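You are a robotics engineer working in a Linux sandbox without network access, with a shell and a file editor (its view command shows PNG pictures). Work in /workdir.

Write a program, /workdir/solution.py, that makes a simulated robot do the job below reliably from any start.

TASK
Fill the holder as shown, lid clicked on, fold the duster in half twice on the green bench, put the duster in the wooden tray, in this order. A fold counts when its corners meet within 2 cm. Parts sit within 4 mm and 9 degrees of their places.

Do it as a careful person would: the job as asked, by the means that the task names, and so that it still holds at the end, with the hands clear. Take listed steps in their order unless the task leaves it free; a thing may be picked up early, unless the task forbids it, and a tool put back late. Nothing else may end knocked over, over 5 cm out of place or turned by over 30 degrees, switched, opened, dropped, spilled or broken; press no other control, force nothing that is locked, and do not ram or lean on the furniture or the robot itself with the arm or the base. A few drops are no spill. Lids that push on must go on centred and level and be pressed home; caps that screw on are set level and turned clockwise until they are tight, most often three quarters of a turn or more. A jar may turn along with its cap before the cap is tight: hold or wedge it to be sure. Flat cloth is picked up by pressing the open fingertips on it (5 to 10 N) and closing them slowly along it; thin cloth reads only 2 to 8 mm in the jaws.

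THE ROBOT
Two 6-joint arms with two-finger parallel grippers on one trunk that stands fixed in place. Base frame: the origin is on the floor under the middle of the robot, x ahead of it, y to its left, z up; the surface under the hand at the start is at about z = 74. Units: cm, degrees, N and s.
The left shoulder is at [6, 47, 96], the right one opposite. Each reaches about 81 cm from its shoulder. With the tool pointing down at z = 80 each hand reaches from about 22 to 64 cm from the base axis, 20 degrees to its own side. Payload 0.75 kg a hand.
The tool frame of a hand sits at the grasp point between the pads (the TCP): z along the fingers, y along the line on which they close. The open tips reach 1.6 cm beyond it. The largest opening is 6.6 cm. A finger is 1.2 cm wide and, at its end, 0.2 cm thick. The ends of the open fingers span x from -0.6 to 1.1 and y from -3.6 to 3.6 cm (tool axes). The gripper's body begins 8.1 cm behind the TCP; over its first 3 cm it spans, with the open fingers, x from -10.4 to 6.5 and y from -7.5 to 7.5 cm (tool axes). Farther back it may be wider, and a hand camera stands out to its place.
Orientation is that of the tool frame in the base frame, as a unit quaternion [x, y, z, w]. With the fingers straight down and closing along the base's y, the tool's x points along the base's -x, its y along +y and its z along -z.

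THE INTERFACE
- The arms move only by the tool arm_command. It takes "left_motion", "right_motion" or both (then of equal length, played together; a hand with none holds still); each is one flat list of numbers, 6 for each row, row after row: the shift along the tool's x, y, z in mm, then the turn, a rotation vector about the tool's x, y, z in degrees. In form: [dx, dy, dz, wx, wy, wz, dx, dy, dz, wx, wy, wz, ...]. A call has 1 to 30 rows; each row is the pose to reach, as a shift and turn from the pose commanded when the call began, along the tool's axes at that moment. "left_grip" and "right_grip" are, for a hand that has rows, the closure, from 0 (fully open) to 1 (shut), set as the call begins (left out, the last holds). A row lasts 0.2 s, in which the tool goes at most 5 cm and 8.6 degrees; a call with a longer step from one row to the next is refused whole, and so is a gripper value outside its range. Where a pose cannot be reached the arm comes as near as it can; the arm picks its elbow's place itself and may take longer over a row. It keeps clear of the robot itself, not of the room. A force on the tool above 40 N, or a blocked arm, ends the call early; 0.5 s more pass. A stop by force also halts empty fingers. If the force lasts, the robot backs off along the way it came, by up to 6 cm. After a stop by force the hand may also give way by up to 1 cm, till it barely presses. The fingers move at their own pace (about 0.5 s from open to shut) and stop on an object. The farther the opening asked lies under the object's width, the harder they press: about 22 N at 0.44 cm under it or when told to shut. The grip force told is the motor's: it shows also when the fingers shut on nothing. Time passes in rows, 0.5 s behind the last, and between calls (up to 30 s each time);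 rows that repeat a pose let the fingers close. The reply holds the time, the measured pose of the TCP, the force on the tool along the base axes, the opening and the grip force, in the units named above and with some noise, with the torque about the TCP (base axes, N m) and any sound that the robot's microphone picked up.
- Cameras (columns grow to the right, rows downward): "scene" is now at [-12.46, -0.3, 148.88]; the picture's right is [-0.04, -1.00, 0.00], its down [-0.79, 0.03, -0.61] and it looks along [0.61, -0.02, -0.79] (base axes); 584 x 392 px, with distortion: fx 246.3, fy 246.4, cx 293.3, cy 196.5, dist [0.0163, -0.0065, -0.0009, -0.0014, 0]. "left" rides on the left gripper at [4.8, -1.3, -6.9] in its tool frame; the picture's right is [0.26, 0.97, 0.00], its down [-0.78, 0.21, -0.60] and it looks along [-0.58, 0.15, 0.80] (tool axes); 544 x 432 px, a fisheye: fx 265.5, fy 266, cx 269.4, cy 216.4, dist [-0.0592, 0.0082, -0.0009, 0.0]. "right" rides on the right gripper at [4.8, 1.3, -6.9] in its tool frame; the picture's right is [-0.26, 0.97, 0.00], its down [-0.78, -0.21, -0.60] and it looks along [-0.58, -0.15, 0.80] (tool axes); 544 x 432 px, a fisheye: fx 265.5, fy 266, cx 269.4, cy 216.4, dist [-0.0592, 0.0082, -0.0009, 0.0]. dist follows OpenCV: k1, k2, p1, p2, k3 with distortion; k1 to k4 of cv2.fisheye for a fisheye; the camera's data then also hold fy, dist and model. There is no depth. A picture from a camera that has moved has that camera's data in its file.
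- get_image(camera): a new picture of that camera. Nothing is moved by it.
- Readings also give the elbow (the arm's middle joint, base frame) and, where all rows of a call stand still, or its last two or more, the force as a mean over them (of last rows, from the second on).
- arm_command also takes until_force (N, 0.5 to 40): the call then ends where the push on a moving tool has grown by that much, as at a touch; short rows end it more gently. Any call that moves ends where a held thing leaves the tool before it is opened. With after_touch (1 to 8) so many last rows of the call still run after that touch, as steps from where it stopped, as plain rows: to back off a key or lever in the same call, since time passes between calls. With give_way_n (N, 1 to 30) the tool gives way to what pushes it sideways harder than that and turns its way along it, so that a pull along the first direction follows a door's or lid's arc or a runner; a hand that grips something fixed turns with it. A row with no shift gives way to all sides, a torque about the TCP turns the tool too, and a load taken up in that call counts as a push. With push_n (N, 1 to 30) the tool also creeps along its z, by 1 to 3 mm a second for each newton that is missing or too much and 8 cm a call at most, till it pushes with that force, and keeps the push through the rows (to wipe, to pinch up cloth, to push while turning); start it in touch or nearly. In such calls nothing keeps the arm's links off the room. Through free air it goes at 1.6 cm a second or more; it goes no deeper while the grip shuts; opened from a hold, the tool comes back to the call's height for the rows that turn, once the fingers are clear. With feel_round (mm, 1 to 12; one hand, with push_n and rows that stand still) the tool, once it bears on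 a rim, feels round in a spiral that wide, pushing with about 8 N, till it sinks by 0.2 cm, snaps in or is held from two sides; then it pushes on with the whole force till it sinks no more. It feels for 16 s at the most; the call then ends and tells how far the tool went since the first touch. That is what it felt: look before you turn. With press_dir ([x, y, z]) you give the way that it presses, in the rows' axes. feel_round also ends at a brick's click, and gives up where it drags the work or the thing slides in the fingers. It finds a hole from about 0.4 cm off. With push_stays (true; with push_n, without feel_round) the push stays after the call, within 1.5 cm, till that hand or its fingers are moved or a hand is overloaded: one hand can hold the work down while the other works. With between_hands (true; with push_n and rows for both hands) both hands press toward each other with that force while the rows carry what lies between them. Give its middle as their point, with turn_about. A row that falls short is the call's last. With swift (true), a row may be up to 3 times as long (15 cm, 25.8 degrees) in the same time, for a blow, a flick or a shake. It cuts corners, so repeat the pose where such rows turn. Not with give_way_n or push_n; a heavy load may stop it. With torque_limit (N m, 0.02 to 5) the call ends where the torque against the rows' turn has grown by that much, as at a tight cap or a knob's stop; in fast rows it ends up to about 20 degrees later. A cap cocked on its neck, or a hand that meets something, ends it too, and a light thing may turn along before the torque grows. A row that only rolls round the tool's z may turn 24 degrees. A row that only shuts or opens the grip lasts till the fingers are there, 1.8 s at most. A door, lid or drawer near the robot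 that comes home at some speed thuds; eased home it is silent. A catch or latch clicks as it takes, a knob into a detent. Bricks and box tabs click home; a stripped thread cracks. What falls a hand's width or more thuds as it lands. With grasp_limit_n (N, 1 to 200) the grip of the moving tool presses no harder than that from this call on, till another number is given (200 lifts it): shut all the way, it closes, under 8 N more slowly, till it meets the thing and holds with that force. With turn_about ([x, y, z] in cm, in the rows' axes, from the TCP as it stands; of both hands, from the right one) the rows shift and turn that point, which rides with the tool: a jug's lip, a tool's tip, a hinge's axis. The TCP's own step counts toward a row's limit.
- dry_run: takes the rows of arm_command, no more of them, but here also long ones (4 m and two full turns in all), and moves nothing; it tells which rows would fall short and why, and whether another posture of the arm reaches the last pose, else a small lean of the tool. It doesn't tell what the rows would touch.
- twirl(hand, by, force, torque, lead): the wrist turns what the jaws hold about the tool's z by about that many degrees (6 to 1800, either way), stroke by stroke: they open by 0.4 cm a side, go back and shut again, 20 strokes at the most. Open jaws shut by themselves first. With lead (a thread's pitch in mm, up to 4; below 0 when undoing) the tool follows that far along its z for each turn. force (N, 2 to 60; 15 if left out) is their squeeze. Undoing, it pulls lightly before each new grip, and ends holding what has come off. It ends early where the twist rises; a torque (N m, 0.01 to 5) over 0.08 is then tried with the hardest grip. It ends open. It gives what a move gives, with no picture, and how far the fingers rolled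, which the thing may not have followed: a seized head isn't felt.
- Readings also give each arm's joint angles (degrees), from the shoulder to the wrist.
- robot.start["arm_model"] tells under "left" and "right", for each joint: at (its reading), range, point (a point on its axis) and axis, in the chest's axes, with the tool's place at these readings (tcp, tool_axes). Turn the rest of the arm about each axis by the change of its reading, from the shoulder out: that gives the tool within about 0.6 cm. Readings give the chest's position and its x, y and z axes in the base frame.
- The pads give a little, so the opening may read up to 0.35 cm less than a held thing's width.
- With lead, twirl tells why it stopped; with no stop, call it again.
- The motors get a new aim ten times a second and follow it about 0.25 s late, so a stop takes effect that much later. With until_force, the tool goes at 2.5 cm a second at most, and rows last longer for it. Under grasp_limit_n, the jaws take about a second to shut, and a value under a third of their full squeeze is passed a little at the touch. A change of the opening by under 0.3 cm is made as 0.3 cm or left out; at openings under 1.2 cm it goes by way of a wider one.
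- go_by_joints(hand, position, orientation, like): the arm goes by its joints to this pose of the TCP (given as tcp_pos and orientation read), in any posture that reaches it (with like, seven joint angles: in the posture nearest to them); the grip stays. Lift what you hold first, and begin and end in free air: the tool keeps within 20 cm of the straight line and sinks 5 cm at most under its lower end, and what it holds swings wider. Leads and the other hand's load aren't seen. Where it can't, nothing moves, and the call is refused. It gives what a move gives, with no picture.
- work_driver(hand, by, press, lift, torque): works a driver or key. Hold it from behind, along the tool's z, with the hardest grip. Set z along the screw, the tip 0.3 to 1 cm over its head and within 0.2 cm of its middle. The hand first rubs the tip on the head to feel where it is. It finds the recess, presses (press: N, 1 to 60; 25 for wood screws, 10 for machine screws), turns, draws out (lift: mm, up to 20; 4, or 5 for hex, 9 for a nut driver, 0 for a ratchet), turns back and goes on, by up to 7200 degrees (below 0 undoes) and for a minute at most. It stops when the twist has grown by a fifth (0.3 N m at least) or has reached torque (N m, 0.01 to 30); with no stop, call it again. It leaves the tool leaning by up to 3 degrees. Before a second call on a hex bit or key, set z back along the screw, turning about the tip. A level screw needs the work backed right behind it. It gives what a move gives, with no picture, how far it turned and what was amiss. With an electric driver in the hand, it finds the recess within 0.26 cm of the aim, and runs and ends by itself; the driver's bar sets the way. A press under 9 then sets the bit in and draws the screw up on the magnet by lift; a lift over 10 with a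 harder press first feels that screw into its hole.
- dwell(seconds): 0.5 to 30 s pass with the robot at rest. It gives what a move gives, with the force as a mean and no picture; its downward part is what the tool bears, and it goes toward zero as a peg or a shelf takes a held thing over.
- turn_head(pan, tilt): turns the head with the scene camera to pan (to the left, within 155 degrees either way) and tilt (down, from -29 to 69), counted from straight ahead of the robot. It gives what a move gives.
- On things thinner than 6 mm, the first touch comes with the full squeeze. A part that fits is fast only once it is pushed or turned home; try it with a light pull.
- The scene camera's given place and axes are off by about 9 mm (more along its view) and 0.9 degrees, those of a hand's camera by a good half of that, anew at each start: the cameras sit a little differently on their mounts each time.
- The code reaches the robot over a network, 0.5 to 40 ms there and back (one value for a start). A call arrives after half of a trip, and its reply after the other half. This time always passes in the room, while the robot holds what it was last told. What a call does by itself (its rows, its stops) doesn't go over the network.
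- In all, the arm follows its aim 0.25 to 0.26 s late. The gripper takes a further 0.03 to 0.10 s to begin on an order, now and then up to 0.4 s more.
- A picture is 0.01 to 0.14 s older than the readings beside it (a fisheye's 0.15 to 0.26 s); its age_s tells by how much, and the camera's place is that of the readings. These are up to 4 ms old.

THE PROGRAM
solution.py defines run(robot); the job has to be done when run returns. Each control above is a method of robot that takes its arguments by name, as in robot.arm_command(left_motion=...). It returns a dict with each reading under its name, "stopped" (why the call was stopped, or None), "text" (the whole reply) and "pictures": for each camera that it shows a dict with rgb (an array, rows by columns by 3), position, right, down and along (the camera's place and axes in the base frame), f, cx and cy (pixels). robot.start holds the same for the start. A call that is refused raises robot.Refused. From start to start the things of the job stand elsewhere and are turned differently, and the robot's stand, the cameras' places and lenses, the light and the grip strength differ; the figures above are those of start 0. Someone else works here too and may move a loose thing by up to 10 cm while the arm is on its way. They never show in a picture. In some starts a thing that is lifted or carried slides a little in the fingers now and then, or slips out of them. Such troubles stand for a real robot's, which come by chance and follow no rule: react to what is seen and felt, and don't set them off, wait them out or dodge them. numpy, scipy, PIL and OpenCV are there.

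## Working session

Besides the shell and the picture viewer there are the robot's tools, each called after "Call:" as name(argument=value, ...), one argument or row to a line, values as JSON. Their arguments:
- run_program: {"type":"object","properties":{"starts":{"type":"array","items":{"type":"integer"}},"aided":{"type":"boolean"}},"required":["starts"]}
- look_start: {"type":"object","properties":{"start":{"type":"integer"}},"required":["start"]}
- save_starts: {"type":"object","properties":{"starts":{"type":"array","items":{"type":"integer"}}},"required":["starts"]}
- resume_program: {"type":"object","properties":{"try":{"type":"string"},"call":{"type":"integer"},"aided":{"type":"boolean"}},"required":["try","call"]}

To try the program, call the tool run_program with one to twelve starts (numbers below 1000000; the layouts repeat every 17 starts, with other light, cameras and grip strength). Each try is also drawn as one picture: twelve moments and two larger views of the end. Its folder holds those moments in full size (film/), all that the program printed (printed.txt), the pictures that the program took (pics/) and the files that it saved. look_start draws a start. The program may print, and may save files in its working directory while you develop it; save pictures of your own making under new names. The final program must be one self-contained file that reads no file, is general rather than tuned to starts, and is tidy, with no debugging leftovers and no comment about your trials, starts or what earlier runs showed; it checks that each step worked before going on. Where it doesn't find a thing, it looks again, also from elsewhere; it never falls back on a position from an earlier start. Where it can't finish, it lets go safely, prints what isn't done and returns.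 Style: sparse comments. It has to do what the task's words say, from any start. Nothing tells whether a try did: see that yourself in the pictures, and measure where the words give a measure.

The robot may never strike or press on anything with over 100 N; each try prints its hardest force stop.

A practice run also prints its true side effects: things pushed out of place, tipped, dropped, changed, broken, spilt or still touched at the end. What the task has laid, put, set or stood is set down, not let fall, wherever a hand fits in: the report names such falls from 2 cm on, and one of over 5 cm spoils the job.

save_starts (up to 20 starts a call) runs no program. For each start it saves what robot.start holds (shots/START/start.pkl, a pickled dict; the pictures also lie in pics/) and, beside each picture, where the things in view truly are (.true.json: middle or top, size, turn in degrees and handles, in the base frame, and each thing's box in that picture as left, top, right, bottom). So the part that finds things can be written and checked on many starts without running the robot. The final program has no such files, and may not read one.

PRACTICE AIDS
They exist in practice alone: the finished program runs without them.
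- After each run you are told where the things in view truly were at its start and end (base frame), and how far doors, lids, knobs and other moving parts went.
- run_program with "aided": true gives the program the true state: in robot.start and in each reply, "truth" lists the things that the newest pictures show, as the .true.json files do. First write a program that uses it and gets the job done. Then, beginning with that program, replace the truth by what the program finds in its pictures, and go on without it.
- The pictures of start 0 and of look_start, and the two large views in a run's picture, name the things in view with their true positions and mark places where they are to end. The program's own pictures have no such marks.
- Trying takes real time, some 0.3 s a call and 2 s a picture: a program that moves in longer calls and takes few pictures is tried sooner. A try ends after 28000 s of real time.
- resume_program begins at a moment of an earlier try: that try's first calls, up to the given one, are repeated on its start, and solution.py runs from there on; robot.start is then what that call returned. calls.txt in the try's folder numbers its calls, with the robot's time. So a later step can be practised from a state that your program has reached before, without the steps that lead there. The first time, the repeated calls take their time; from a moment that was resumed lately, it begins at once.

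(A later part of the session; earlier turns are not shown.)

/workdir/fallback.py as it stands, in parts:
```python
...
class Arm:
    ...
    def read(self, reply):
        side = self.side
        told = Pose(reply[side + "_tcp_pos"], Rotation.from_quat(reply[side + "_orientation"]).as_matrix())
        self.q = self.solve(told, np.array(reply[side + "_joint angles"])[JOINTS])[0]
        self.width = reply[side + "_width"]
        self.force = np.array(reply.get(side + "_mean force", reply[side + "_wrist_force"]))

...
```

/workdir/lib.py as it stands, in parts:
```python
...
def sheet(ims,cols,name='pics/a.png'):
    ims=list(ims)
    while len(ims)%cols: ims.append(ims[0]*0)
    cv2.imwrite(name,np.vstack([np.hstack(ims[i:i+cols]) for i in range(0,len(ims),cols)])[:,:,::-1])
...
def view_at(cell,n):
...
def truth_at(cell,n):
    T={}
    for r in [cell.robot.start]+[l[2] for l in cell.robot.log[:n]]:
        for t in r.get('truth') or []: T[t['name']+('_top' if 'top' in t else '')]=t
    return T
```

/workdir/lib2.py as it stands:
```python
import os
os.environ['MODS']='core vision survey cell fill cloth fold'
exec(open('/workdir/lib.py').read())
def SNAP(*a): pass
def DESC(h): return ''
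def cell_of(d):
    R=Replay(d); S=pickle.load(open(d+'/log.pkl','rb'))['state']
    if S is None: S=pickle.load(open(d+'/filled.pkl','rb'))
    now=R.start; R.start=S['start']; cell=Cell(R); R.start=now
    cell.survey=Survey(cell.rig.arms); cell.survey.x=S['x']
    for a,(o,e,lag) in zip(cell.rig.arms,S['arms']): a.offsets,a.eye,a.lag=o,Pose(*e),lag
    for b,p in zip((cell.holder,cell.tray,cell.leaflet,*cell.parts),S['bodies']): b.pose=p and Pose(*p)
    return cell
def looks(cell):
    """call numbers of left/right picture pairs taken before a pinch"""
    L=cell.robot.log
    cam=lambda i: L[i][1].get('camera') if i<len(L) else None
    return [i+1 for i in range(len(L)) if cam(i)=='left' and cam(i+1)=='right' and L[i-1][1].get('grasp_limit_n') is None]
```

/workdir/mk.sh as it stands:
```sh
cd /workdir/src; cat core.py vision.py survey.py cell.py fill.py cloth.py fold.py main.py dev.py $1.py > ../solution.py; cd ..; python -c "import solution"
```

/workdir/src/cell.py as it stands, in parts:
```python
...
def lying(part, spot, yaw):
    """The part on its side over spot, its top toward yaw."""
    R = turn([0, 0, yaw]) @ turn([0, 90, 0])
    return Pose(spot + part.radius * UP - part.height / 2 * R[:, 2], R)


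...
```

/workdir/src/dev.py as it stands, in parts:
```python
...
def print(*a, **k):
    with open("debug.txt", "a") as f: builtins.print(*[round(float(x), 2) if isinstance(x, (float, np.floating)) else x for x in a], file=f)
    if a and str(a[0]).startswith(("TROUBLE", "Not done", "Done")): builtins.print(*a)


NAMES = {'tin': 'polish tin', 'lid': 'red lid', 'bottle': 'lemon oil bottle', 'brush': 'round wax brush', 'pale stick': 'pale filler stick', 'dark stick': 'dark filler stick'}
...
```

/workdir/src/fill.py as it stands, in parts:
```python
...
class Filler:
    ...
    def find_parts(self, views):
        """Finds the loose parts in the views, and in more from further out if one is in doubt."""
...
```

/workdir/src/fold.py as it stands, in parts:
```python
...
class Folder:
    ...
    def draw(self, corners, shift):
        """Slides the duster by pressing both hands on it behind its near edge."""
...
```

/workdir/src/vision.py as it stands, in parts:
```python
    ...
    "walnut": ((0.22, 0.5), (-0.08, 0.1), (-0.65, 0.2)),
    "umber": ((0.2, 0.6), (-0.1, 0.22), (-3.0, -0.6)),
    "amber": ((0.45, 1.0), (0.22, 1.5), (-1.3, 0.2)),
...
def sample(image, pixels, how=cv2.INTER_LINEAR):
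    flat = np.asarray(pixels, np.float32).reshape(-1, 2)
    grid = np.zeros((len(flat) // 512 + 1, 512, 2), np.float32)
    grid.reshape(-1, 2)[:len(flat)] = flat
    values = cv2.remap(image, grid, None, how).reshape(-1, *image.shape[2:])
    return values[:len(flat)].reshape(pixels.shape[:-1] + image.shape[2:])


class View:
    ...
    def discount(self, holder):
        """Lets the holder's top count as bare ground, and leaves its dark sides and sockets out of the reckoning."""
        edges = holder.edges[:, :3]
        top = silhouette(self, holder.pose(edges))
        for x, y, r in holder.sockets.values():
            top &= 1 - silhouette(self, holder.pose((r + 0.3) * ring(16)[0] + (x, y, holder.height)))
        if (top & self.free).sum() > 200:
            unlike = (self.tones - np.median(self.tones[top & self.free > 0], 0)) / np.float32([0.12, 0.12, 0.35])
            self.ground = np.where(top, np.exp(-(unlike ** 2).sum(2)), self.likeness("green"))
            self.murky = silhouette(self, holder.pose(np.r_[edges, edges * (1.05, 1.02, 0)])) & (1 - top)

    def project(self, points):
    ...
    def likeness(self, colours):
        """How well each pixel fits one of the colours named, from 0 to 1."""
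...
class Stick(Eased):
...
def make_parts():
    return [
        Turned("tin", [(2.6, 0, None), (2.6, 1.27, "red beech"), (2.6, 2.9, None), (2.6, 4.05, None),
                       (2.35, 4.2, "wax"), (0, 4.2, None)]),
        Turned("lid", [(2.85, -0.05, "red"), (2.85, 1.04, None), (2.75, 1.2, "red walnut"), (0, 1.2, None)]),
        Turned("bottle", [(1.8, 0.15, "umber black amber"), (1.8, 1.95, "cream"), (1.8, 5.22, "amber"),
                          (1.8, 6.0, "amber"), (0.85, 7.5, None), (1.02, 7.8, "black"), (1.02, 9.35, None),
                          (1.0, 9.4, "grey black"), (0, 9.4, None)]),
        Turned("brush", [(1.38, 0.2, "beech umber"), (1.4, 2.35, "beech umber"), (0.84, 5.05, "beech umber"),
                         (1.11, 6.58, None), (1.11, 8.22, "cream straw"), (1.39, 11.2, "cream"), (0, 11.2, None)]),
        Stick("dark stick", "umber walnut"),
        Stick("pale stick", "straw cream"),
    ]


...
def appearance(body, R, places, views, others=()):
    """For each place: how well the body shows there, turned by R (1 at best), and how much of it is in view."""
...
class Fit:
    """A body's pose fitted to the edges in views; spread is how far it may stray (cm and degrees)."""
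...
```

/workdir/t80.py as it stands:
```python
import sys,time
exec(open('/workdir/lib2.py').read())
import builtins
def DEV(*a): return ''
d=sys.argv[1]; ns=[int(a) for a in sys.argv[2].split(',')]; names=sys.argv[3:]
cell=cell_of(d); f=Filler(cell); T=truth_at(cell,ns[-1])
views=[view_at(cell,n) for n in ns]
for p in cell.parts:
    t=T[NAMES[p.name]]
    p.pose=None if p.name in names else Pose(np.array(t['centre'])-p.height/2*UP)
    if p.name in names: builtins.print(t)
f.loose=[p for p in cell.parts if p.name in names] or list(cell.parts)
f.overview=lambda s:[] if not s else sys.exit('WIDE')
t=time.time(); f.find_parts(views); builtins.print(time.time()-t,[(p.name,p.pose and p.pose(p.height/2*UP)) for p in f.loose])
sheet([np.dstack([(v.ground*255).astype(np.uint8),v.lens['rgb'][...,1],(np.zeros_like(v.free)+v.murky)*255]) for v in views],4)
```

```bash
cd /workdir; cat > t81.py <<'E'
import sys,time
exec(open('/workdir/lib2.py').read())
cell=cell_of('runs/126_start9'); views=[view_at(cell,n) for n in (83,87,89)]
part=cell.parts[4]; o=[];o2=[]
pose=lying(part,np.array([56.9,23.3,76.38]),67)
for v in views:
    v.discount(cell.holder); c=v.project(np.array([56.,25,76]))
    b=(max(0,c[0]-70),c[1]-50,max(0,c[0]-70)+140,c[1]+50); b=[int(x) for x in b]
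    o.append(draw(v,[],4,b,.6))
    g=np.dstack([(v.ground*255).astype(np.uint8),(v.likeness('umber walnut')*255).astype(np.uint8),(np.zeros_like(v.free)+v.murky)*255])
    o2.append(cv2.resize(g[b[1]:b[3],b[0]:b[2]],None,fx=4,fy=4,interpolation=0))
    for yaw in (67,):
        print(appearance(part,pose.R,pose.p[None],[v]),Fit(part,[v],pose,[.3]*3+[3]*3,(3,2,2)).support)
    print(sample(v.tones,v.project(np.array([[56.9,23.3,78],[57,35,76.4],[53,35,76.4],[52.5,27,76.4]]))))
sheet(o+o2,3)
E
python t81.py
```

```text
(array([0.07]), array([0.57])) 0.24074074074074073
[[ 0.5   0.03 -0.64]
 [ 0.4   0.03 -0.44]
 [ 0.42  0.01 -0.3 ]
 [ 0.4  -0.01 -0.43]]
(array([-0.07]), array([0.79])) 0.3888888888888889
[[ 0.57  0.07 -0.47]
 [ 0.43  0.04 -0.35]
 [ 0.43  0.04 -0.27]
 [ 0.41  0.02 -0.19]]
(array([-0.27]), array([0.75])) 0.19444444444444445
[[ 0.52  0.05 -0.37]
 [ 0.74  0.82 -0.76]
 [ 0.41  0.02 -0.25]
 [ 0.38  0.01 -0.2 ]]
```

View /workdir/pics/a.png

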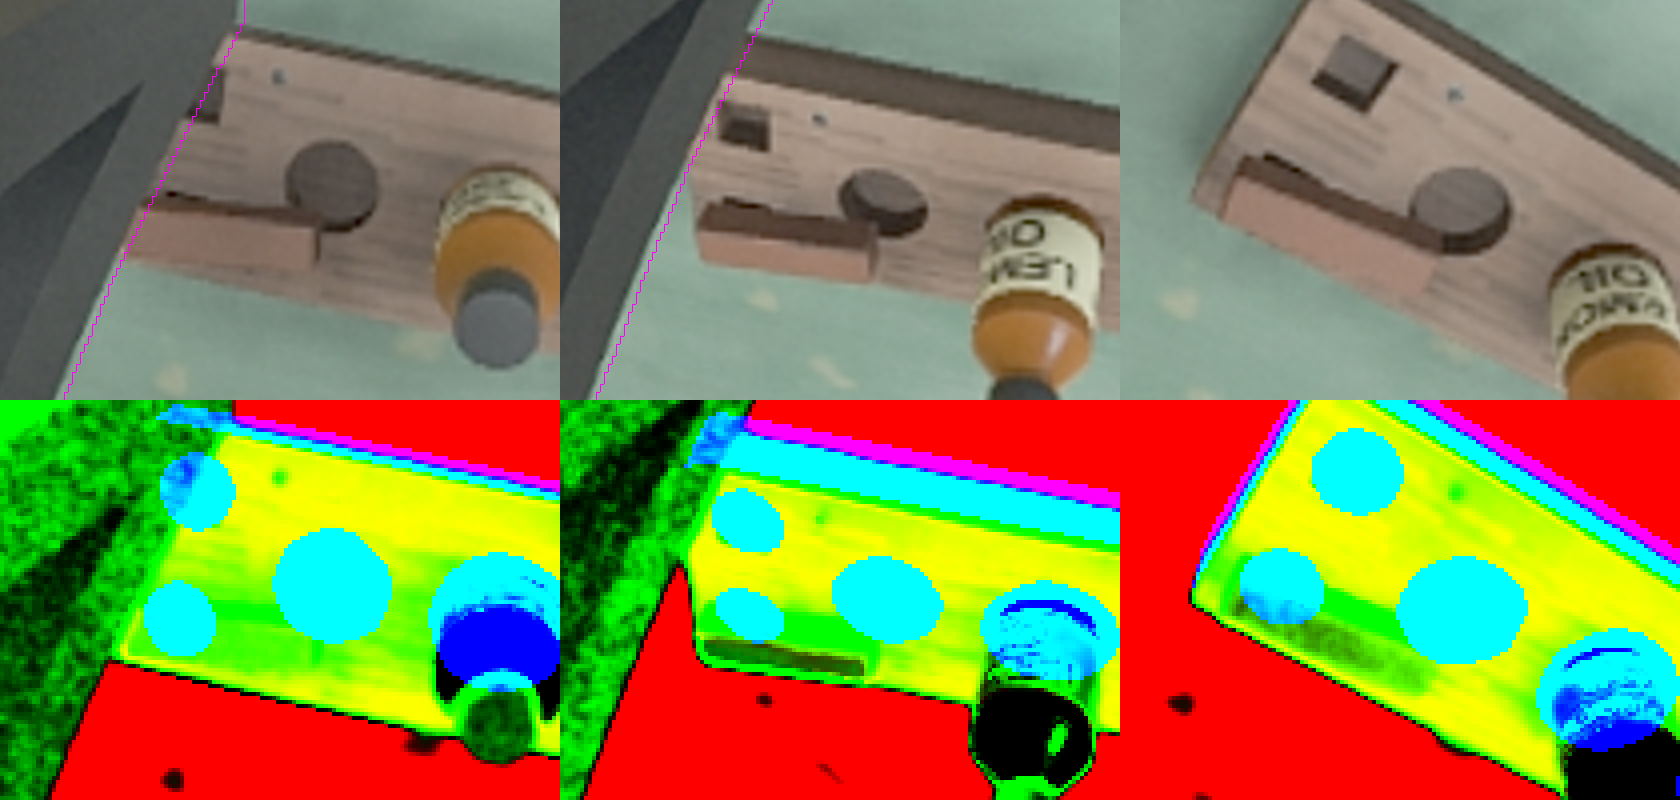

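```bash
cd /workdir; python - <<'E'
def sub(f,a,b):
    s=open(f).read(); assert s.count(a)==1,(f,a,s.count(a)); open(f,'w').write(s.replace(a,b))
sub('src/vision.py','''    "umber":''','''    "russet": ((0.45, 0.65), (-0.05, 0.12), (-1.0, -0.1)),
    "umber":''')
sub('src/vision.py','Stick("dark stick", "umber walnut")','Stick("dark stick", "umber walnut russet")')
sub('src/vision.py','np.float32([0.12, 0.12, 0.35])','np.float32([0.08, 0.1, 0.35])')
E
sed -i 's/t=time.time(); f.find/print=lambda *a: builtins.print(*[round(float(x),2) if isinstance(x,(float,np.floating)) else x for x in a])\nt=time.time(); f.find/' t80.py
for v in 83,85,87,89 103,105,107,109 117,119,121,123; do python t80.py runs/126_start9 $v "dark stick"; done 2>&1 | grep -v "^{"
```

```text
  seated dark stick 0.16 -0.65 [ 0.19 -0.36 -0.03] [ 0.64 -1.3 ] 
  refine dark stick 0.14 0.2 239 [28.2  64.32 73.92] -29.9
  refine dark stick 0.2 0.38 60 [74.46 65.79 74.  ] -14.98
  refine dark stick 0.1 0.18 158 [23.42 37.36 74.05] 0.01
  refine dark stick 0.64 0.76 204 [57.46 20.18 77.27] [-0.15  0.99  0.03]
  refine dark stick 0.64 0.76 204 [56.53 26.31 77.44] [ 0.14 -0.99 -0.02]
  refine dark stick 0.64 0.76 204 [57.46 20.18 77.27] [-0.15  0.99  0.03]
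9.2882981300354 [('dark stick', array([56.98, 23.25, 77.36]))]
  seated dark stick 0.16 -0.63 [-0.05 -0.43 -0.03] [-0.14 -1.77] 
  refine dark stick 0.19 0.39 56 [74.4  66.01 74.04] 15.24
  refine dark stick 0.11 0.19 154 [23.34 37.26 73.92] -0.13
  refine dark stick 0.12 0.15 240 [28.29 65.73 73.98] 0.22
  refine dark stick 0.63 0.71 200 [57.41 20.25 77.25] [-0.12  0.99 -0.01]
  refine dark stick 0.63 0.72 200 [56.68 26.41 77.19] [ 0.11 -0.99  0.01]
  refine dark stick 0.62 0.7 201 [56.61 26.38 77.25] [ 0.14 -0.99 -0.01]
8.949964046478271 [('dark stick', array([57.03, 23.33, 77.23]))]
  seated dark stick 0.11 -0.67 [-0.1  -0.15 -0.  ] [-0.17 -0.17] 
  refine dark stick 0.15 0.19 237 [28.22 64.26 73.82] -14.54
  refine dark stick 0.21 0.38 61 [74.59 65.79 74.03] 15.21
  refine dark stick 0.09 0.13 152 [23.29 37.18 73.92] 0.06
  refine dark stick 0.62 0.7 209 [57.6  20.21 76.98] [-0.14  0.99  0.01]
  refine dark stick 0.62 0.67 210 [56.72 26.34 77.06] [ 0.14 -0.99 -0.01]
  refine dark stick 0.62 0.7 209 [57.6  20.21 76.98] [-0.14  0.99  0.01]
9.3112473487854 [('dark stick', array([57.16, 23.27, 77.02]))]
```

```bash
cd /workdir; cat > t82.py <<'E'
import sys,time,glob
exec(open('/workdir/lib2.py').read())
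import builtins
def DEV(*a): return ''
out=[]
print=lambda *a: out.append(a)
for d in sys.argv[1:]:
    cell=cell_of(d); L=cell.robot.log
    idx=[i+1 for i in range(len(L)) if L[i][0]=='get_image' and L[i][1]['camera']=='left'][:4]
    f=Filler(cell); views=[view_at(cell,n) for n in idx]; T=truth_at(cell,idx[-1]); wide=[]
    f.overview=lambda s:wide.append(1) or [] if s else []
    out.clear(); f.find_parts(views)
    builtins.print(d[5:],wide,[(p.name[:4],'%.2f+%.2f'%max([a[2:4] for a in out if a[:2]==('  refine',p.name)],key=sum),p.pose and round(float(np.linalg.norm((p.pose.p-T[NAMES[p.name]]['centre'])[:2])),1)) for p in cell.parts])
E
python t82.py runs/126_start* | tr -d "'"; cat src/t_drop.py; cat md.sh
```

```text
126_start0 [] [(tin, 0.89+0.83, 0.3), (lid, 0.86+0.82, 0.4), (bott, 0.52+0.89, 0.5), (brus, 0.69+0.75, 0.3), (dark, 0.88+0.97, 0.4), (pale, 0.87+0.72, 0.4)]
126_start12 [] [(tin, 0.86+0.61, 0.6), (lid, 0.74+0.80, 0.6), (bott, 0.57+0.81, 0.6), (brus, 0.75+0.73, 0.7), (dark, 0.87+0.90, 0.7), (pale, 0.84+0.81, 0.9)]
126_start13 [] [(tin, 0.81+0.73, 0.8), (lid, 0.89+0.80, 0.8), (bott, 0.52+0.89, 1.0), (brus, 0.72+0.84, 0.8), (dark, 0.76+0.89, 0.7), (pale, 0.78+0.94, 0.9)]
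126_start2 [] [(tin, 0.60+0.68, 0.2), (lid, 0.83+0.82, 0.2), (bott, 0.53+0.81, 0.3), (brus, 0.69+0.83, 0.2), (dark, 0.81+0.98, 0.2), (pale, 0.90+0.98, 0.2)]
126_start3 [] [(tin, 0.84+0.76, 0.5), (lid, 0.85+0.78, 0.3), (bott, 0.56+0.90, 0.4), (brus, 0.77+0.74, 0.4), (dark, 0.80+0.88, 0.4), (pale, 0.89+0.87, 0.4)]
126_start4 [] [(tin, 0.83+0.75, 0.3), (lid, 0.87+0.85, 0.1), (bott, 0.45+0.85, 0.2), (brus, 0.69+0.91, 0.3), (dark, 0.81+0.95, 0.2), (pale, 0.90+0.92, 0.1)]
126_start8 [] [(tin, 0.86+0.74, 0.4), (lid, 0.88+0.82, 0.3), (bott, 0.61+0.80, 0.4), (brus, 0.77+0.75, 0.5), (dark, 0.83+0.87, 0.6), (pale, 0.90+0.90, 0.3)]
126_start9 [] [(tin, 0.87+0.75, 0.1), (lid, 0.66+0.81, 0.1), (bott, 0.44+0.82, 0.1), (brus, 0.82+0.72, 0.1), (dark, 0.84+0.93, 0.1), (pale, 0.87+0.80, 0.1)]


def run(robot):
    import glob
    spy = Spy(robot); t0 = time.time()
    try:
        key = lambda s: np.r_[s["left_tcp_pos"], s["right_tcp_pos"], s["pictures"]["scene"]["position"], s["pictures"]["scene"]["f"]]
        all = {int(f.split('/')[-1][:-4]): pickle.load(open(f, "rb")) for f in glob.glob("/workdir/cal/*.pkl")}
        n = min(all, key=lambda n: np.abs(key(all[n]["start"]) - key(robot.start)).sum())
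        S = all[n]; S["bodies"][3:] = [None] * 6
        cell = load_state(spy, S); rig = cell.rig
        for arm in rig.arms: arm.lag = np.zeros(6)
        cell.park(*rig.arms)
        f = Filler(cell); todo = dict(VARIANTS[n]); P = {p.name: p for p in cell.parts}
        f.loose = [P[k] for k in todo] + [p for p in cell.parts if p.name not in todo]
        plain = cell.travel
        def travel(arm, goal, load=None, floor=HEADROOM, **o):
            if load is None or todo.get(load.name) is None: return plain(arm, goal, load, floor, **o)
            path = cell.route(arm, goal, load, floor); k = max(1, int(todo[load.name] * (len(path) - 1))); todo[load.name] = None
            rig.play({arm: path[:k]}, settle=False)
            print("  DROP at", arm.pose @ load.held @ Pose() and (arm.pose @ load.held).p)
            rig.play({arm: path[k:k + 4]}, left_grip=max(0, 1 - (arm.width + 0.8) / OPEN))
            return rig.grip(arm, 0)
        cell.travel = travel
        f.find_parts(f.overview())
        for name in list(todo):
            f.install(f.loose[0]); f.loose.pop(0)
        f.overview()
    except Trouble as e:
        print("TROUBLE", e)
    finally:
        print('time', time.time() - t0)
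        spy.save()
cd /workdir; (cat src/t_drop.py; echo "VARIANTS = $1") > src/t_.py; sh mk.sh t_
```

```bash
cd /workdir; tail -1 src/t_.py; sh md.sh "{3:[('brush',0.75)],12:[('tin',0.7)],9:[('dark stick',0.9)],0:[('tin',0.5),('lid',0.6)],2:[('tin',None),('lid',0.9)],4:[('tin',0.85)],8:[('tin',None),('lid',0.75)],13:[('bottle',0.8)]}"
```

```text
VARIANTS = {0:[('dark stick',.3)],2:[('pale stick',.6)],3:[('brush',.3)],4:[('bottle',.4)],8:[('brush',.7)],9:[('bottle',.2),('dark stick',.9)],12:[('tin',.5),('lid',.5)],13:[('pale stick',.1)]}
```

```bash
cd /workdir; sh md.sh "{3:[('brush',0.3)],12:[('tin',0.5),('lid',0.5)],9:[('bottle',.2),('dark stick',0.9)],0:[('tin',0.7),('lid',0.6)],2:[('tin',None),('lid',0.9)],4:[('tin',0.9)],8:[('tin',None),('lid',0.75)],13:[('bottle',0.8)]}"
```

```text
(no output)
```

Call:
run_program(
  starts=[3,12,9,0,2,4,8,13],
  aided=true,
)

```text
start 3: the program ran to its end; ended at 410 s after 149 calls; force stops 0; side effects: none; picture: runs/127_start3/film.png
truly, at the start (base frame, cm): polish tin middle [36.4, 29.0, 76.1], turned -5.0 degrees; lemon oil bottle middle [26.7, 48.6, 78.7], turned 24.0 degrees; round wax brush middle [24.7, 40.5, 79.6], turned -137.0 degrees; pale filler stick middle [30.2, 33.5, 77.1], turned -83.0 degrees; dark filler stick middle [39.6, 57.8, 77.1], turned -53.0 degrees; red lid middle [27.3, 26.4, 74.6], turned 106.0 degrees; duster middle [39.9, 1.3, 74.0], its own corners [[20.8, 17.4, 74.1], [24.1, -16.8, 74.1], [58.1, -14.1, 74.1], [54.8, 20.0, 74.1]], 100% lying open; green bench top [60.0, 2.0, 74.0], turned -90.0 degrees; wooden tray middle [47.4, -35.8, 75.5], turned -75.0 degrees
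truly, at the end (base frame, cm): polish tin middle [36.4, 29.0, 76.1], turned -5.0 degrees; lemon oil bottle middle [26.7, 48.6, 78.7], turned 24.0 degrees; round wax brush middle [54.1, 58.6, 75.4], turned 149.0 degrees; pale filler stick middle [30.2, 33.5, 77.1], turned -83.0 degrees; dark filler stick middle [39.6, 57.8, 77.1], turned -53.0 degrees; red lid middle [27.3, 26.4, 74.6], turned 106.0 degrees; duster middle [39.9, 1.3, 74.0], its own corners [[20.8, 17.4, 74.1], [24.1, -16.8, 74.1], [58.1, -14.1, 74.1], [54.8, 20.0, 74.1]], 100% lying open; green bench top [60.0, 2.0, 74.0], turned -90.0 degrees; wooden tray top [47.4, -35.8, 74.5], turned -75.0 degrees; leaflet middle [80.9, 36.9, 87.3], turned -83.0 degrees; wooden tray middle [47.4, -35.8, 75.5], turned -75.0 degrees
TROUBLE the parts no longer stand where they stood

start 12: the program ran to its end; ended at 694 s after 216 calls; force stops 0; side effects: none; picture: runs/127_start12/film.png
truly, at the start (base frame, cm): polish tin middle [27.4, 36.7, 76.1], turned -134.0 degrees; lemon oil bottle middle [26.7, 26.8, 78.7], turned 75.0 degrees; round wax brush middle [38.6, 44.1, 79.6], turned 120.0 degrees; pale filler stick middle [32.4, 51.0, 77.1], turned -79.0 degrees; dark filler stick middle [37.2, 35.7, 77.1], turned 15.0 degrees; red lid middle [31.7, 19.6, 74.6], turned 16.0 degrees; duster middle [40.2, -0.9, 74.0], its own corners [[23.2, 17.5, 74.1], [22.2, -16.9, 74.1], [56.4, -18.5, 74.1], [57.2, 15.8, 74.1]], 100% lying open; green bench top [60.0, -3.0, 74.0], turned -90.0 degrees; wooden tray top [51.3, -44.4, 74.5], turned -96.0 degrees
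truly, at the end (base frame, cm): polish tin middle [37.5, 37.3, 76.9], turned -115.0 degrees; lemon oil bottle middle [26.7, 26.8, 78.7], turned 75.0 degrees; round wax brush middle [38.6, 44.1, 79.6], turned 120.0 degrees; pale filler stick middle [32.4, 51.0, 77.1], turned -79.0 degrees; dark filler stick middle [42.8, 36.2, 74.8], turned -63.0 degrees; red lid middle [31.7, 19.6, 74.6], turned 16.0 degrees; duster middle [40.2, -0.9, 74.0], its own corners [[23.2, 17.5, 74.1], [22.2, -16.9, 74.1], [56.4, -18.5, 74.1], [57.2, 15.8, 74.1]], 100% lying open; green bench top [60.0, -3.0, 74.0], turned -90.0 degrees; wooden tray top [51.3, -44.4, 74.5], turned -96.0 degrees; wooden tray middle [51.3, -44.4, 75.5], turned -96.0 degrees; leaflet middle [82.4, 25.8, 87.3], turned -81.0 degrees
TROUBLE the tin is not to be seen

start 9: the program ran to its end; ended at 367 s after 201 calls; force stops 0; side effects: none; picture: runs/127_start9/film.png
truly, at the start (base frame, cm): polish tin middle [40.1, 29.4, 76.1], turned 36.0 degrees; lemon oil bottle middle [41.5, 17.8, 78.7], turned 180.0 degrees; round wax brush middle [41.0, 39.8, 79.6], turned -85.0 degrees; pale filler stick middle [32.5, 30.5, 77.1], turned -55.0 degrees; dark filler stick middle [47.7, 43.1, 77.1], turned 42.0 degrees; red lid middle [41.7, 47.8, 74.6], turned 80.0 degrees; duster middle [44.3, -3.4, 74.0], its own corners [[25.5, 13.2, 74.1], [28.0, -21.1, 74.1], [62.2, -19.3, 74.1], [59.7, 15.0, 74.1]], 100% lying open; green bench top [65.0, -3.0, 74.0], turned -90.0 degrees; wooden tray top [55.9, -44.2, 74.5], turned -75.0 degrees
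truly, at the end (base frame, cm): polish tin middle [40.1, 29.4, 76.1], turned 36.0 degrees; lemon oil bottle middle [55.1, 31.8, 79.7], turned -130.0 degrees; round wax brush middle [41.0, 39.8, 79.6], turned -85.0 degrees; pale filler stick middle [32.5, 30.5, 77.1], turned -55.0 degrees; dark filler stick middle [57.0, 21.6, 78.1], turned -90.0 degrees; red lid middle [41.7, 47.8, 74.6], turned 80.0 degrees; duster middle [44.3, -3.4, 74.0], its own corners [[25.5, 13.2, 74.1], [28.0, -21.1, 74.1], [62.2, -19.3, 74.1], [59.7, 15.0, 74.1]], 100% lying open; green bench top [65.0, -3.0, 74.0], turned -90.0 degrees; wooden tray top [55.9, -44.2, 74.5], turned -75.0 degrees; wooden tray middle [55.9, -44.2, 75.5], turned -75.0 degrees

start 0: the program ran to its end; ended at 582 s after 196 calls; force stops 0; side effects: none; picture: runs/127_start0/film.png
truly, at the start (base frame, cm): polish tin middle [42.6, 28.0, 76.1], turned -127.0 degrees; lemon oil bottle middle [49.0, 45.1, 78.7], turned 162.0 degrees; round wax brush middle [49.6, 22.2, 79.6], turned -173.0 degrees; pale filler stick middle [43.6, 42.2, 77.1], turned 76.0 degrees; dark filler stick middle [29.1, 27.3, 77.1], turned -91.0 degrees; red lid middle [39.0, 18.1, 74.6], turned 103.0 degrees; duster middle [49.1, -3.8, 74.0], its own corners [[31.6, 14.1, 74.1], [31.5, -20.2, 74.1], [65.7, -21.0, 74.1], [65.8, 13.4, 74.1]], 100% lying open; green bench top [65.0, -3.0, 74.0], turned -90.0 degrees; wooden tray top [45.5, -36.4, 74.5], turned -105.0 degrees; wooden tray middle [45.5, -36.4, 75.5], turned -105.0 degrees; leaflet middle [80.7, 25.6, 87.3], turned -107.0 degrees
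truly, at the end (base frame, cm): polish tin middle [40.2, 56.2, 76.1], turned -149.0 degrees; lemon oil bottle middle [49.0, 45.1, 78.7], turned 162.0 degrees; round wax brush middle [49.6, 22.2, 79.6], turned -173.0 degrees; pale filler stick middle [43.6, 42.2, 77.1], turned 76.0 degrees; dark filler stick middle [29.1, 27.3, 77.1], turned -91.0 degrees; red lid middle [39.0, 18.1, 74.6], turned 103.0 degrees; duster middle [49.1, -3.8, 74.0], its own corners [[31.6, 14.1, 74.1], [31.5, -20.2, 74.1], [65.7, -21.0, 74.1], [65.8, 13.4, 74.1]], 100% lying open; green bench top [65.0, -3.0, 74.0], turned -90.0 degrees; wooden tray top [45.5, -36.4, 74.5], turned -105.0 degrees; wooden tray middle [45.5, -36.4, 75.5], turned -105.0 degrees; leaflet middle [80.7, 25.6, 87.3], turned -107.0 degrees
TROUBLE the tin is not to be seen

start 2: the program ran to its end; ended at 1359 s after 661 calls; force stops 0; side effects: none; picture: runs/127_start2/film.png
truly, at the start (base frame, cm): polish tin middle [53.2, 21.0, 76.1], turned 99.0 degrees; lemon oil bottle middle [38.3, 22.6, 78.7], turned 89.0 degrees; round wax brush middle [40.6, 45.1, 79.6], turned -74.0 degrees; pale filler stick middle [47.9, 21.5, 77.1], turned 169.0 degrees; dark filler stick middle [48.9, 38.5, 77.1], turned 12.0 degrees; red lid middle [37.9, 31.0, 74.6], turned 60.0 degrees; duster middle [56.7, -9.5, 74.0], its own corners [[38.9, 8.1, 74.1], [39.5, -26.3, 74.1], [73.6, -26.3, 74.1], [73.1, 8.0, 74.1]], 100% lying open; green bench top [70.0, -8.0, 74.0], turned -90.0 degrees; wooden tray top [47.2, -46.2, 74.5], turned -80.0 degrees
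truly, at the end (base frame, cm): 
TROUBLE the lid does not go in

start 4: the program ran to its end; ended at 206 s after 81 calls; force stops 0; side effects: none; picture: runs/127_start4/film.png
truly, at the start (base frame, cm): polish tin middle [45.1, 20.2, 76.1], turned 174.0 degrees; lemon oil bottle middle [28.2, 36.7, 78.7], turned 114.0 degrees; round wax brush middle [55.0, 48.4, 79.6], turned 48.0 degrees; pale filler stick middle [42.3, 38.7, 77.1], turned -110.0 degrees; dark filler stick middle [47.3, 27.7, 77.1], turned 65.0 degrees; red lid middle [36.2, 23.6, 74.6], turned 104.0 degrees; duster middle [43.7, -6.0, 74.0], its own corners [[26.7, 12.4, 74.1], [25.7, -22.0, 74.1], [59.9, -23.5, 74.1], [60.7, 10.7, 74.1]], 100% lying open; green bench top [65.0, -3.0, 74.0], turned -90.0 degrees; wooden tray top [55.1, -39.1, 74.5], turned -94.0 degrees
truly, at the end (base frame, cm): polish tin middle [55.1, 38.6, 77.1], turned -92.0 degrees; lemon oil bottle middle [28.2, 36.7, 78.7], turned 114.0 degrees; round wax brush middle [55.0, 48.4, 79.6], turned 48.0 degrees; pale filler stick middle [42.3, 38.7, 77.1], turned -110.0 degrees; dark filler stick middle [47.3, 27.7, 77.1], turned 65.0 degrees; red lid middle [36.2, 23.6, 74.6], turned 104.0 degrees; duster middle [43.7, -6.0, 74.0], its own corners [[26.7, 12.4, 74.1], [25.7, -22.0, 74.1], [59.9, -23.5, 74.1], [60.7, 10.7, 74.1]], 100% lying open; green bench top [65.0, -3.0, 74.0], turned -90.0 degrees; wooden tray top [55.1, -39.1, 74.5], turned -94.0 degrees; wooden tray middle [55.1, -39.1, 75.5], turned -94.0 degrees; leaflet middle [82.2, 36.4, 87.3], turned -107.0 degrees

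start 8: the program ran to its end; ended at 203 s after 107 calls; force stops 0; side effects: none; picture: runs/127_start8/film.png
truly, at the start (base frame, cm): polish tin middle [40.7, 20.7, 76.1], turned -104.0 degrees; lemon oil bottle middle [41.3, 39.5, 78.7], turned -97.0 degrees; round wax brush middle [49.6, 29.5, 79.6], turned 103.0 degrees; pale filler stick middle [37.8, 32.3, 77.1], turned 117.0 degrees; dark filler stick middle [56.9, 46.0, 77.1], turned -82.0 degrees; red lid middle [29.5, 40.2, 74.6], turned 76.0 degrees; duster middle [47.6, -4.9, 74.0], its own corners [[30.5, 13.4, 74.1], [29.7, -20.9, 74.1], [63.8, -22.4, 74.1], [64.6, 11.8, 74.1]], 100% lying open; green bench top [65.0, -3.0, 74.0], turned -90.0 degrees; wooden tray top [55.9, -43.3, 74.5], turned -63.0 degrees
truly, at the end (base frame, cm): polish tin middle [55.1, 38.7, 77.1], turned -50.0 degrees; lemon oil bottle middle [41.3, 39.5, 78.7], turned -97.0 degrees; round wax brush middle [49.6, 29.5, 79.6], turned 103.0 degrees; pale filler stick middle [37.8, 32.3, 77.1], turned 117.0 degrees; dark filler stick middle [56.9, 46.0, 77.1], turned -82.0 degrees; red lid middle [55.1, 38.7, 78.8], turned 61.0 degrees; duster middle [47.6, -4.9, 74.0], its own corners [[30.5, 13.4, 74.1], [29.7, -20.9, 74.1], [63.8, -22.4, 74.1], [64.6, 11.8, 74.1]], 100% lying open; green bench top [65.0, -3.0, 74.0], turned -90.0 degrees; wooden tray top [55.9, -43.3, 74.5], turned -63.0 degrees; wooden tray middle [55.9, -43.3, 75.5], turned -63.0 degrees; leaflet middle [81.4, 31.8, 87.3], turned -111.0 degrees

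start 13: the program ran to its end; ended at 687 s after 186 calls; force stops 0; side effects: none; picture: runs/127_start13/film.png
truly, at the start (base frame, cm): polish tin middle [45.0, 33.1, 76.1], turned -153.0 degrees; lemon oil bottle middle [44.9, 61.3, 78.7], turned 135.0 degrees; round wax brush middle [48.6, 40.9, 79.6], turned -35.0 degrees; pale filler stick middle [49.1, 54.9, 77.1], turned -142.0 degrees; dark filler stick middle [36.3, 27.8, 77.1], turned -67.0 degrees; red lid middle [33.7, 49.2, 74.6], turned 39.0 degrees; duster middle [43.5, 4.9, 74.0], its own corners [[26.9, 23.7, 74.1], [25.1, -10.6, 74.1], [59.2, -13.1, 74.1], [61.0, 21.2, 74.1]], 100% lying open; green bench top [65.0, 7.0, 74.0], turned -90.0 degrees; wooden tray top [48.6, -33.5, 74.5], turned -78.0 degrees; wooden tray middle [48.6, -33.5, 75.5], turned -78.0 degrees
truly, at the end (base frame, cm): polish tin middle [45.0, 33.1, 76.1], turned -153.0 degrees; lemon oil bottle middle [84.8, 70.4, 75.8], turned -142.0 degrees; round wax brush middle [48.6, 40.9, 79.6], turned -35.0 degrees; pale filler stick middle [49.1, 54.9, 77.1], turned -142.0 degrees; dark filler stick middle [36.3, 27.8, 77.1], turned -67.0 degrees; red lid middle [33.7, 49.2, 74.6], turned 39.0 degrees; duster middle [43.5, 4.9, 74.0], its own corners [[26.9, 23.7, 74.1], [25.1, -10.6, 74.1], [59.2, -13.1, 74.1], [61.0, 21.2, 74.1]], 100% lying open; green bench top [65.0, 7.0, 74.0], turned -90.0 degrees; wooden tray top [48.6, -33.5, 74.5], turned -78.0 degrees; wooden tray middle [48.6, -33.5, 75.5], turned -78.0 degrees
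TROUBLE the bottle is not to be seen
```

```bash
cd /workdir; F() { cut -c1-150 runs/127_start$1/debug.txt | awk -v p="$2" '!/refine/ || $0 ~ "refine "p' | grep -v "  off \|  plan " | sed -n '/DROP/,$p' | head -$3; }; echo == 3; F 3 brush 45; echo == 0; F 0 tin 32
```

```text
== 3
  DROP at [29.92 38.83 76.63]
  SETBACK the brush is not held as it should be # 32 0.0
  seated brush 0.12 -0.98 [-0.22 -0.07 -0.18] [2.51 0.35] #43 true [-15.7   3.9  -4.2] tilt 90
  refine brush 0.29 0.09 263 [44.45 68.46 73.97] 0.0
  refine brush 0.27 0.11 308 [40.87 68.49 73.93] 0.0
  refine brush 0.26 0.17 512 [28.04 68.51 73.85] -0.0
  refine brush 0.74 0.78 473 [29.97 38.74 75.39] [ 0.82 -0.57 -0.  ]
  refine brush 0.49 0.38 196 [39.01 68.1  75.13] [ 1.   -0.04  0.04]
  refine brush 0.44 0.36 406 [31.9  68.14 75.06] [-1.   -0.03 -0.01]
brush # 43
  SETBACK there is no room for the hand at the brush # 43 6.6
  seated brush 0.12 -0.98 [-0.27 -0.01 -0.13] [ 2.41 -0.02] #54 true [-15.7   3.9  -4.2] tilt 90
  refine brush 0.3 0.1 262 [44.86 68.51 73.97] 0.0
  refine brush 0.27 0.15 521 [28.02 68.5  73.9 ] -0.0
  refine brush 0.25 0.12 311 [40.67 68.46 73.95] -0.0
  refine brush 0.74 0.72 471 [29.92 38.74 75.43] [ 0.83 -0.56 -0.01]
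  refine brush 0.49 0.36 211 [38.46 67.91 75.32] [ 1.    0.   -0.01]
  refine brush 0.73 0.73 472 [29.91 38.74 75.44] [ 0.83 -0.56 -0.01]
brush # 54
  SETBACK there is no room for the hand at the brush # 54 6.6
  seated brush 0.11 -0.94 [-0.01 -0.06 -0.43] [2.03 0.69] #65 true [-15.7   3.9  -4.2] tilt 90
  refine brush 0.3 0.11 263 [44.69 68.48 73.99] -0.0
  refine brush 0.27 0.14 535 [29.3  68.52 73.91] -0.0
  refine brush 0.26 0.1 387 [38.07 68.41 74.02] 0.0
  refine brush 0.74 0.76 469 [29.98 38.73 75.38] [ 0.83 -0.56  0.01]
  refine brush 0.49 0.35 209 [38.43 67.88 75.44] [ 1.    0.01 -0.02]
  refine brush 0.73 0.76 467 [29.98 38.73 75.38] [ 0.83 -0.56  0.01]
brush # 65
  SETBACK there is no room for the hand at the brush # 65 6.6
  seated brush 0.12 -0.97 [-0.24 -0.04 -0.12] [ 1.88 -0.56] #76 true [-15.7   3.9  -4.2] tilt 90
  refine brush 0.28 0.09 191 [46.32 68.84 74.  ] 0.0
  refine brush 0.27 0.09 404 [37.48 68.46 73.96] 0.0
  refine brush 0.27 0.14 538 [29.58 68.49 73.88] 0.0
  refine brush 0.73 0.77 479 [29.95 38.72 75.41] [ 0.82 -0.57 -0.  ]
  refine brush 0.48 0.35 214 [38.03 68.1  75.1 ] [ 1.   -0.04  0.05]
  refine brush 0.45 0.37 407 [31.49 68.09 75.12] [-1.   -0.02 -0.01]
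brush # 76
  SETBACK there is no room for the hand at the brush # 76 6.6
  seated brush 0.11 -0.97 [-0.06 -0.07 -0.26] [2.4  0.01] #87 true [-15.7   3.9  -4.2] tilt 90
  refine brush 0.3 0.1 251 [45.1  68.53 73.99] -0.0
  refine brush 0.26 0.14 535 [29.38 68.45 73.89] -0.0
  refine brush 0.26 0.1 309 [40.8  68.45 73.95] -0.0
  refine brush 0.74 0.75 468 [30.01 38.66 75.39] [ 0.83 -0.56  0.  ]
  refine brush 0.49 0.34 211 [38.43 67.93 75.32] [ 1.   -0.   -0.02]
  refine brush 0.49 0.35 214 [38.04 68.01 75.22] [ 1.   -0.04  0.03]
== 0
  DROP at [49.17 33.25 77.86]
  SETBACK the tin is not held as it should be # 27 0.0
  seated tin 0.36 -0.89 [-0.1  -0.03 -0.05] [-0.09  0.74] #38 true [-9.7 -4.8  0.5] tilt 90
  refine tin 0.2 0.17 46 [21.78 22.11 73.97] -0.0
  refine tin 0.08 0.16 22 [62.29 65.08 73.99] -0.0
  refine tin 0.08 0.4 23 [75.38  9.73 74.07] -0.0
  refine tin 0.84 0.82 159 [42.71 34.08 76.75] [ 1.   -0.03 -0.02]
  refine tin 0.82 0.82 160 [42.71 34.09 76.74] [ 1.   -0.03 -0.02]
  refine tin 0.64 0.26 57 [69.19 58.04 76.83] [ 0.67  0.74 -0.05]
tin # 38
  staging [40.   56.19 74.  ] [0. 0. 1.]
  refine tin 0.79 1.0 50 [42.68 34.03 76.68] [ 1.   -0.01 -0.02]
  refine tin 0.8 0.93 46 [42.7  33.96 76.57] [ 1.   -0.   -0.02]
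  refine tin 0.75 0.98 46 [42.65 34.03 76.54] [ 1.   -0.   -0.02]
  width 5.1 held [2.98 0.02 2.88]
    refit 0.45 0.97 36
  measure 0.45 held [ 2.93 -0.09  2.91] [57.29  0.68] #51 true [-9.7 -4.8  1.9] tilt 90
  measure 0.97 held [ 2.93 -0.09  2.91] [-0.58  1.01] #54 true [-14.5  17.3   2.4] tilt 178
   #58 "stopped in row 12 (left hand): touch 
  SETBACK the tin has to be taken anew # 60 6.6
  seated tin 0.39 -0.64 [-0.12 -0.01 -1.23] [-2.19 -0.88] #72 true [-14.8  17.6   0. ] tilt 180
  refine tin 0.24 0.16 61 [21.89 22.81 73.99] 0.0
  refine tin 0.08 0.08 24 [61.26 64.41 74.  ] 0.0
  refine tin 0.09 0.28 15 [69.4  65.98 74.06] 0.0
  refine tin 0.66 0.26 66 [69.06 57.47 76.84] [0.67 0.74 0.01]
  refine tin 0.65 0.24 62 [69.31 61.87 76.64] [ 0.94  0.34 -0.  ]
  refine tin 0.63 0.33 69 [69.63 59.69 76.38] [ 0.81  0.58 -0.03]
  seated tin 0.26 -0.93 [-0.02  0.03 -0.21] [0.73 1.43] #80 true [-14.8  17.6   0. ] tilt 180
  refine tin 0.24 0.16 77 [21.45 -5.17 74.  ] -0.0
  refine tin 0.21 0.1 167 [22.57 17.21 74.01] 0.0
  refine tin 0.13 0.17 135 [22.04  7.84 73.96] -0.0
  refine tin 0.5 0.23 150 [58.99 59.78 76.35] [0.65 0.76 0.03]
```

```bash
cd /workdir; F() { cut -c1-150 runs/127_start$1/debug.txt | awk -v p="$2" '!/refine/ || $0 ~ "refine "p' | grep -v "  off \|  plan " | sed -n '/DROP/,$p' | head -$3; }; echo == 12; F 12 tin 50; echo == 2; F 2 lid 45
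```

```text
== 12
  DROP at [35.82 35.76 82.1 ]
  SETBACK the tin is not held as it should be # 32 0.0
  seated tin 0.39 -0.88 [-0.08  0.01  0.04] [-0.    0.56] #43 true [-12.4  -1.2   0.8] tilt 24
  refine tin 0.64 0.47 273 [37.81 37.55 74.42] -0.0
  refine tin 0.08 0.0 27 [58.03 62.55 73.99] 0.0
  refine tin 0.07 0.24 24 [69.03 61.87 74.02] 0.0
  refine tin 0.61 0.23 206 [32.79 22.66 76.07] [-0.17 -0.99  0.01]
  refine tin 0.54 0.19 142 [40.61 57.45 76.11] [ 0.1   0.99 -0.01]
  refine tin 0.54 0.2 141 [40.61 57.36 76.23] [ 0.03  1.   -0.02]
tin # 43
  refine tin 0.78 0.51 57 [37.96 37.56 74.43] 0.0
  refine tin 0.74 0.49 70 [38.07 37.42 74.61] -0.0
  refine tin 0.51 0.42 74 [38.17 37.38 74.71] 0.0
  width 5.64 held [0.36 0.03 4.35]
  SETBACK the tin is not held as it should be # 56 5.64
  seated tin 0.33 -0.58 [-0.15 -0.04 -1.21] [-1.7  -0.35] #67 true [-12.5  -1.2   0.8] tilt 23
  refine tin 0.68 0.39 281 [37.68 37.46 74.41] -0.0
  refine tin 0.08 0.24 29 [69.35 61.74 74.04] -0.0
  refine tin 0.08 0.11 27 [58.19 63.41 73.99] 0.0
  refine tin 0.62 0.26 206 [32.76 22.77 76.36] [-0.16 -0.99 -0.03]
  refine tin 0.57 0.23 35 [68.47 56.59 76.35] [0.67 0.75 0.02]
  refine tin 0.58 0.21 202 [33.16 22.69 76.38] [-0.35 -0.94 -0.01]
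  seated tin 0.31 -0.93 [-0.08 -0.03  0.07] [0.11 1.04] #75 true [-12.5  -1.2   0.8] tilt 23
  refine tin 0.51 0.39 492 [37.68 37.43 74.56] -0.0
  refine tin 0.07 0.11 103 [25.57 -8.15 74.  ] -0.0
  refine tin -0.11 0.13 173 [50.93 12.48 73.9 ] -0.0
  refine tin 0.53 0.27 150 [56.36 60.49 76.55] [0.85 0.52 0.02]
  refine tin 0.52 0.23 150 [56.34 60.29 76.55] [0.79 0.62 0.03]
  refine tin 0.52 0.22 149 [61.07 61.04 76.82] [ 0.92  0.39 -0.02]
tin # 75
  SETBACK the tin is not to be seen # 75 6.59
  seated tin 0.32 -0.86 [-0.09 -0.03 -0.06] [0.22 0.44] #86 true [-12.5  -1.2   0.8] tilt 23
  refine tin 0.67 0.41 276 [37.79 37.6  74.26] -0.0
  refine tin 0.06 0.33 27 [69.38 61.71 74.04] -0.0
  refine tin 0.06 0.08 23 [58.6 63.6 74. ] 0.0
  refine tin 0.58 0.21 202 [33.12 22.75 76.37] [-0.35 -0.94 -0.02]
  refine tin 0.52 0.18 33 [68.4  56.61 76.27] [0.67 0.74 0.02]
  refine tin 0.59 0.23 206 [32.81 22.67 76.17] [-0.21 -0.98 -0.  ]
  seated tin 0.31 -0.91 [-0.06 -0.05 -0.02] [0.17 1.38] #94 true [-12.5  -1.2   0.8] tilt 23
  refine tin 0.51 0.4 494 [37.66 37.43 74.54] 0.0
  refine tin 0.07 0.08 114 [25.72 -7.68 74.  ] 0.0
  refine tin -0.08 0.16 172 [50.85 12.41 73.9 ] -0.0
  refine tin 0.51 0.2 172 [53.17 59.6  76.3 ] [0.72 0.69 0.03]
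  refine tin 0.53 0.19 151 [56.13 60.47 76.6 ] [ 0.84  0.54 -0.02]
  refine tin 0.52 0.23 150 [61.22 61.12 76.66] [ 0.92  0.4  -0.  ]
tin # 94
  refine tin 0.78 0.43 54 [37.77 37.35 74.6 ] 0.0
  refine tin 0.72 0.44 72 [37.97 37.39 74.68] -0.0
  refine tin 0.56 0.42 76 [38.15 37.34 74.72] -0.0
  width 5.59 held [0.35 0.14 4.46]
== 2
  DROP at [57.04 31.63 80.62]
  SETBACK the lid is not held as it should be # 79 0.0
  seated lid 0.58 -0.8 [-0.02 -0.01 -0.98] [0.42 0.08] #90 true [-12.7   5.7   1. ] tilt 158
  refine lid 0.87 0.48 270 [47.53 39.7  74.23] -0.0
lid # 90
  refine lid 0.83 0.73 56 [47.45 39.45 74.37] -0.0
  refine lid 0.82 0.46 76 [47.6  39.44 74.5 ] -0.0
  refine lid 0.8 0.44 75 [47.65 39.5  74.47] -0.0
  width 5.68 held [ 0.35 -0.02  2.16]
    refit 0.27 0.44 68
  measure 0.27 held [0.42 0.11 2.23] [-1.28  0.32] #103 true [-12.9   5.9   2.3] tilt 159
  measure 0.44 held [0.42 0.11 2.23] [ 0.14 -0.15] #105 true [-0.1 -0.2  7.9] tilt 160
  measure 0.46 held [0.42 0.11 2.23] [ 0.3  -0.01] #107 true [-0.1 -0.3  6.2] tilt 160
  measure 0.44 held [0.42 0.11 2.23] [-0.28  0.06] #109 true [ 0.1 -0.2  6.3] tilt 160
  measure 0.44 held [0.42 0.11 2.23] [-0.27  0.06] #111 true [ 0.2 -0.1  6.5] tilt 160
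  measure 0.46 held [0.42 0.11 2.23] [ 0.45 -0.  ] #113 true [-0.1 -0.1  6.3] tilt 160
   #114 "stopped in row 10 (left hand): touch 
    refit 0.32 0.77 65
  measure 0.32 held [0.51 0.05 1.63] [-0.61 -0.1 ] #115 true [0.  0.1 5.3] tilt 178
  measure 0.77 held [0.51 0.05 1.63] [-0.67 -0.17] #117 true [-0.1  0.   6.6] tilt 178
  measure 0.78 held [0.51 0.05 1.63] [-0.6  -0.23] #119 true [ 0.  -0.1  6.6] tilt 178
  measure 0.75 held [0.51 0.05 1.63] [ 0.13 -0.14] #121 true [-0.1 -0.1  5.8] tilt 179
  measure 0.74 held [0.51 0.05 1.63] [0.02 0.44] #123 true [ 0.  -0.3  5.9] tilt 179
  measure 0.75 held [0.51 0.05 1.63] [-0.13  0.1 ] #125 true [ 0.  -0.1  5.7] tilt 178
   #126 "stopped in row 5 (left hand): touch 
   #127 {'the left tool went since the first touch': [0.16, -0.11, -0.14]} 
  felt [ 0.05 -0.11  0.73] [1.02 0.01 6.72]
    refit 0.54 0.67 66
  measure 0.54 held [0.51 0.05 1.63] [-0.42  0.2 ] #128 true [ 0.  -0.2  5.2] tilt 180
  measure 0.58 held [0.51 0.05 1.63] [0.57 0.03] #130 true [-0.2  0.2  5.2] tilt 179
  measure 0.62 held [0.51 0.05 1.63] [ 0.44 -0.13] #132 true [-0.1  0.2  5.9] tilt 179
  measure 0.60 held [0.51 0.05 1.63] [-0.46 -0.07] #134 true [0.3 0.2 6.1] tilt 180
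  measure 0.60 held [0.51 0.05 1.63] [ 0.86 -0.21] #136 true [-0.2  0.1  5.4] tilt 179
    refit 0.55 0.74 65
  measure 0.55 held [0.56 0.06 1.49] [1.61 0.68] #138 true [ 0.  -0.1  5.5] tilt 179
   #139 "stopped in row 10 (left hand): touch 
   #140 {'the left tool went since the first touch': [-0.51, 0.29, -0.16]} 
  felt [-0.3   0.18  0.8 ] [-1.11  0.03  6.79]
  measure 0.55 held [0.56 0.06 1.49] [-1.19  0.72] #141 true [-0.4  0.1  5.2] tilt 179
  measure 0.57 held [0.56 0.06 1.49] [-0.37  0.26] #143 true [-0.6  0.3  5.6] tilt 179
    refit 0.54 0.78 65
  measure 0.54 held [0.58 0.07 1.35] [1.98 0.29] #145 true [-0.4  0.1  5.7] tilt 179
  measure 0.75 held [0.58 0.07 1.35] [ 0.63 -0.17] #147 true [-0.2  0.1  5.4] tilt 179
  measure 0.72 held [0.58 0.07 1.35] [-0.11  0.06] #149 true [0.  0.  5.5] tilt 178
   #150 "stopped in row 8 (left hand): touch 
```

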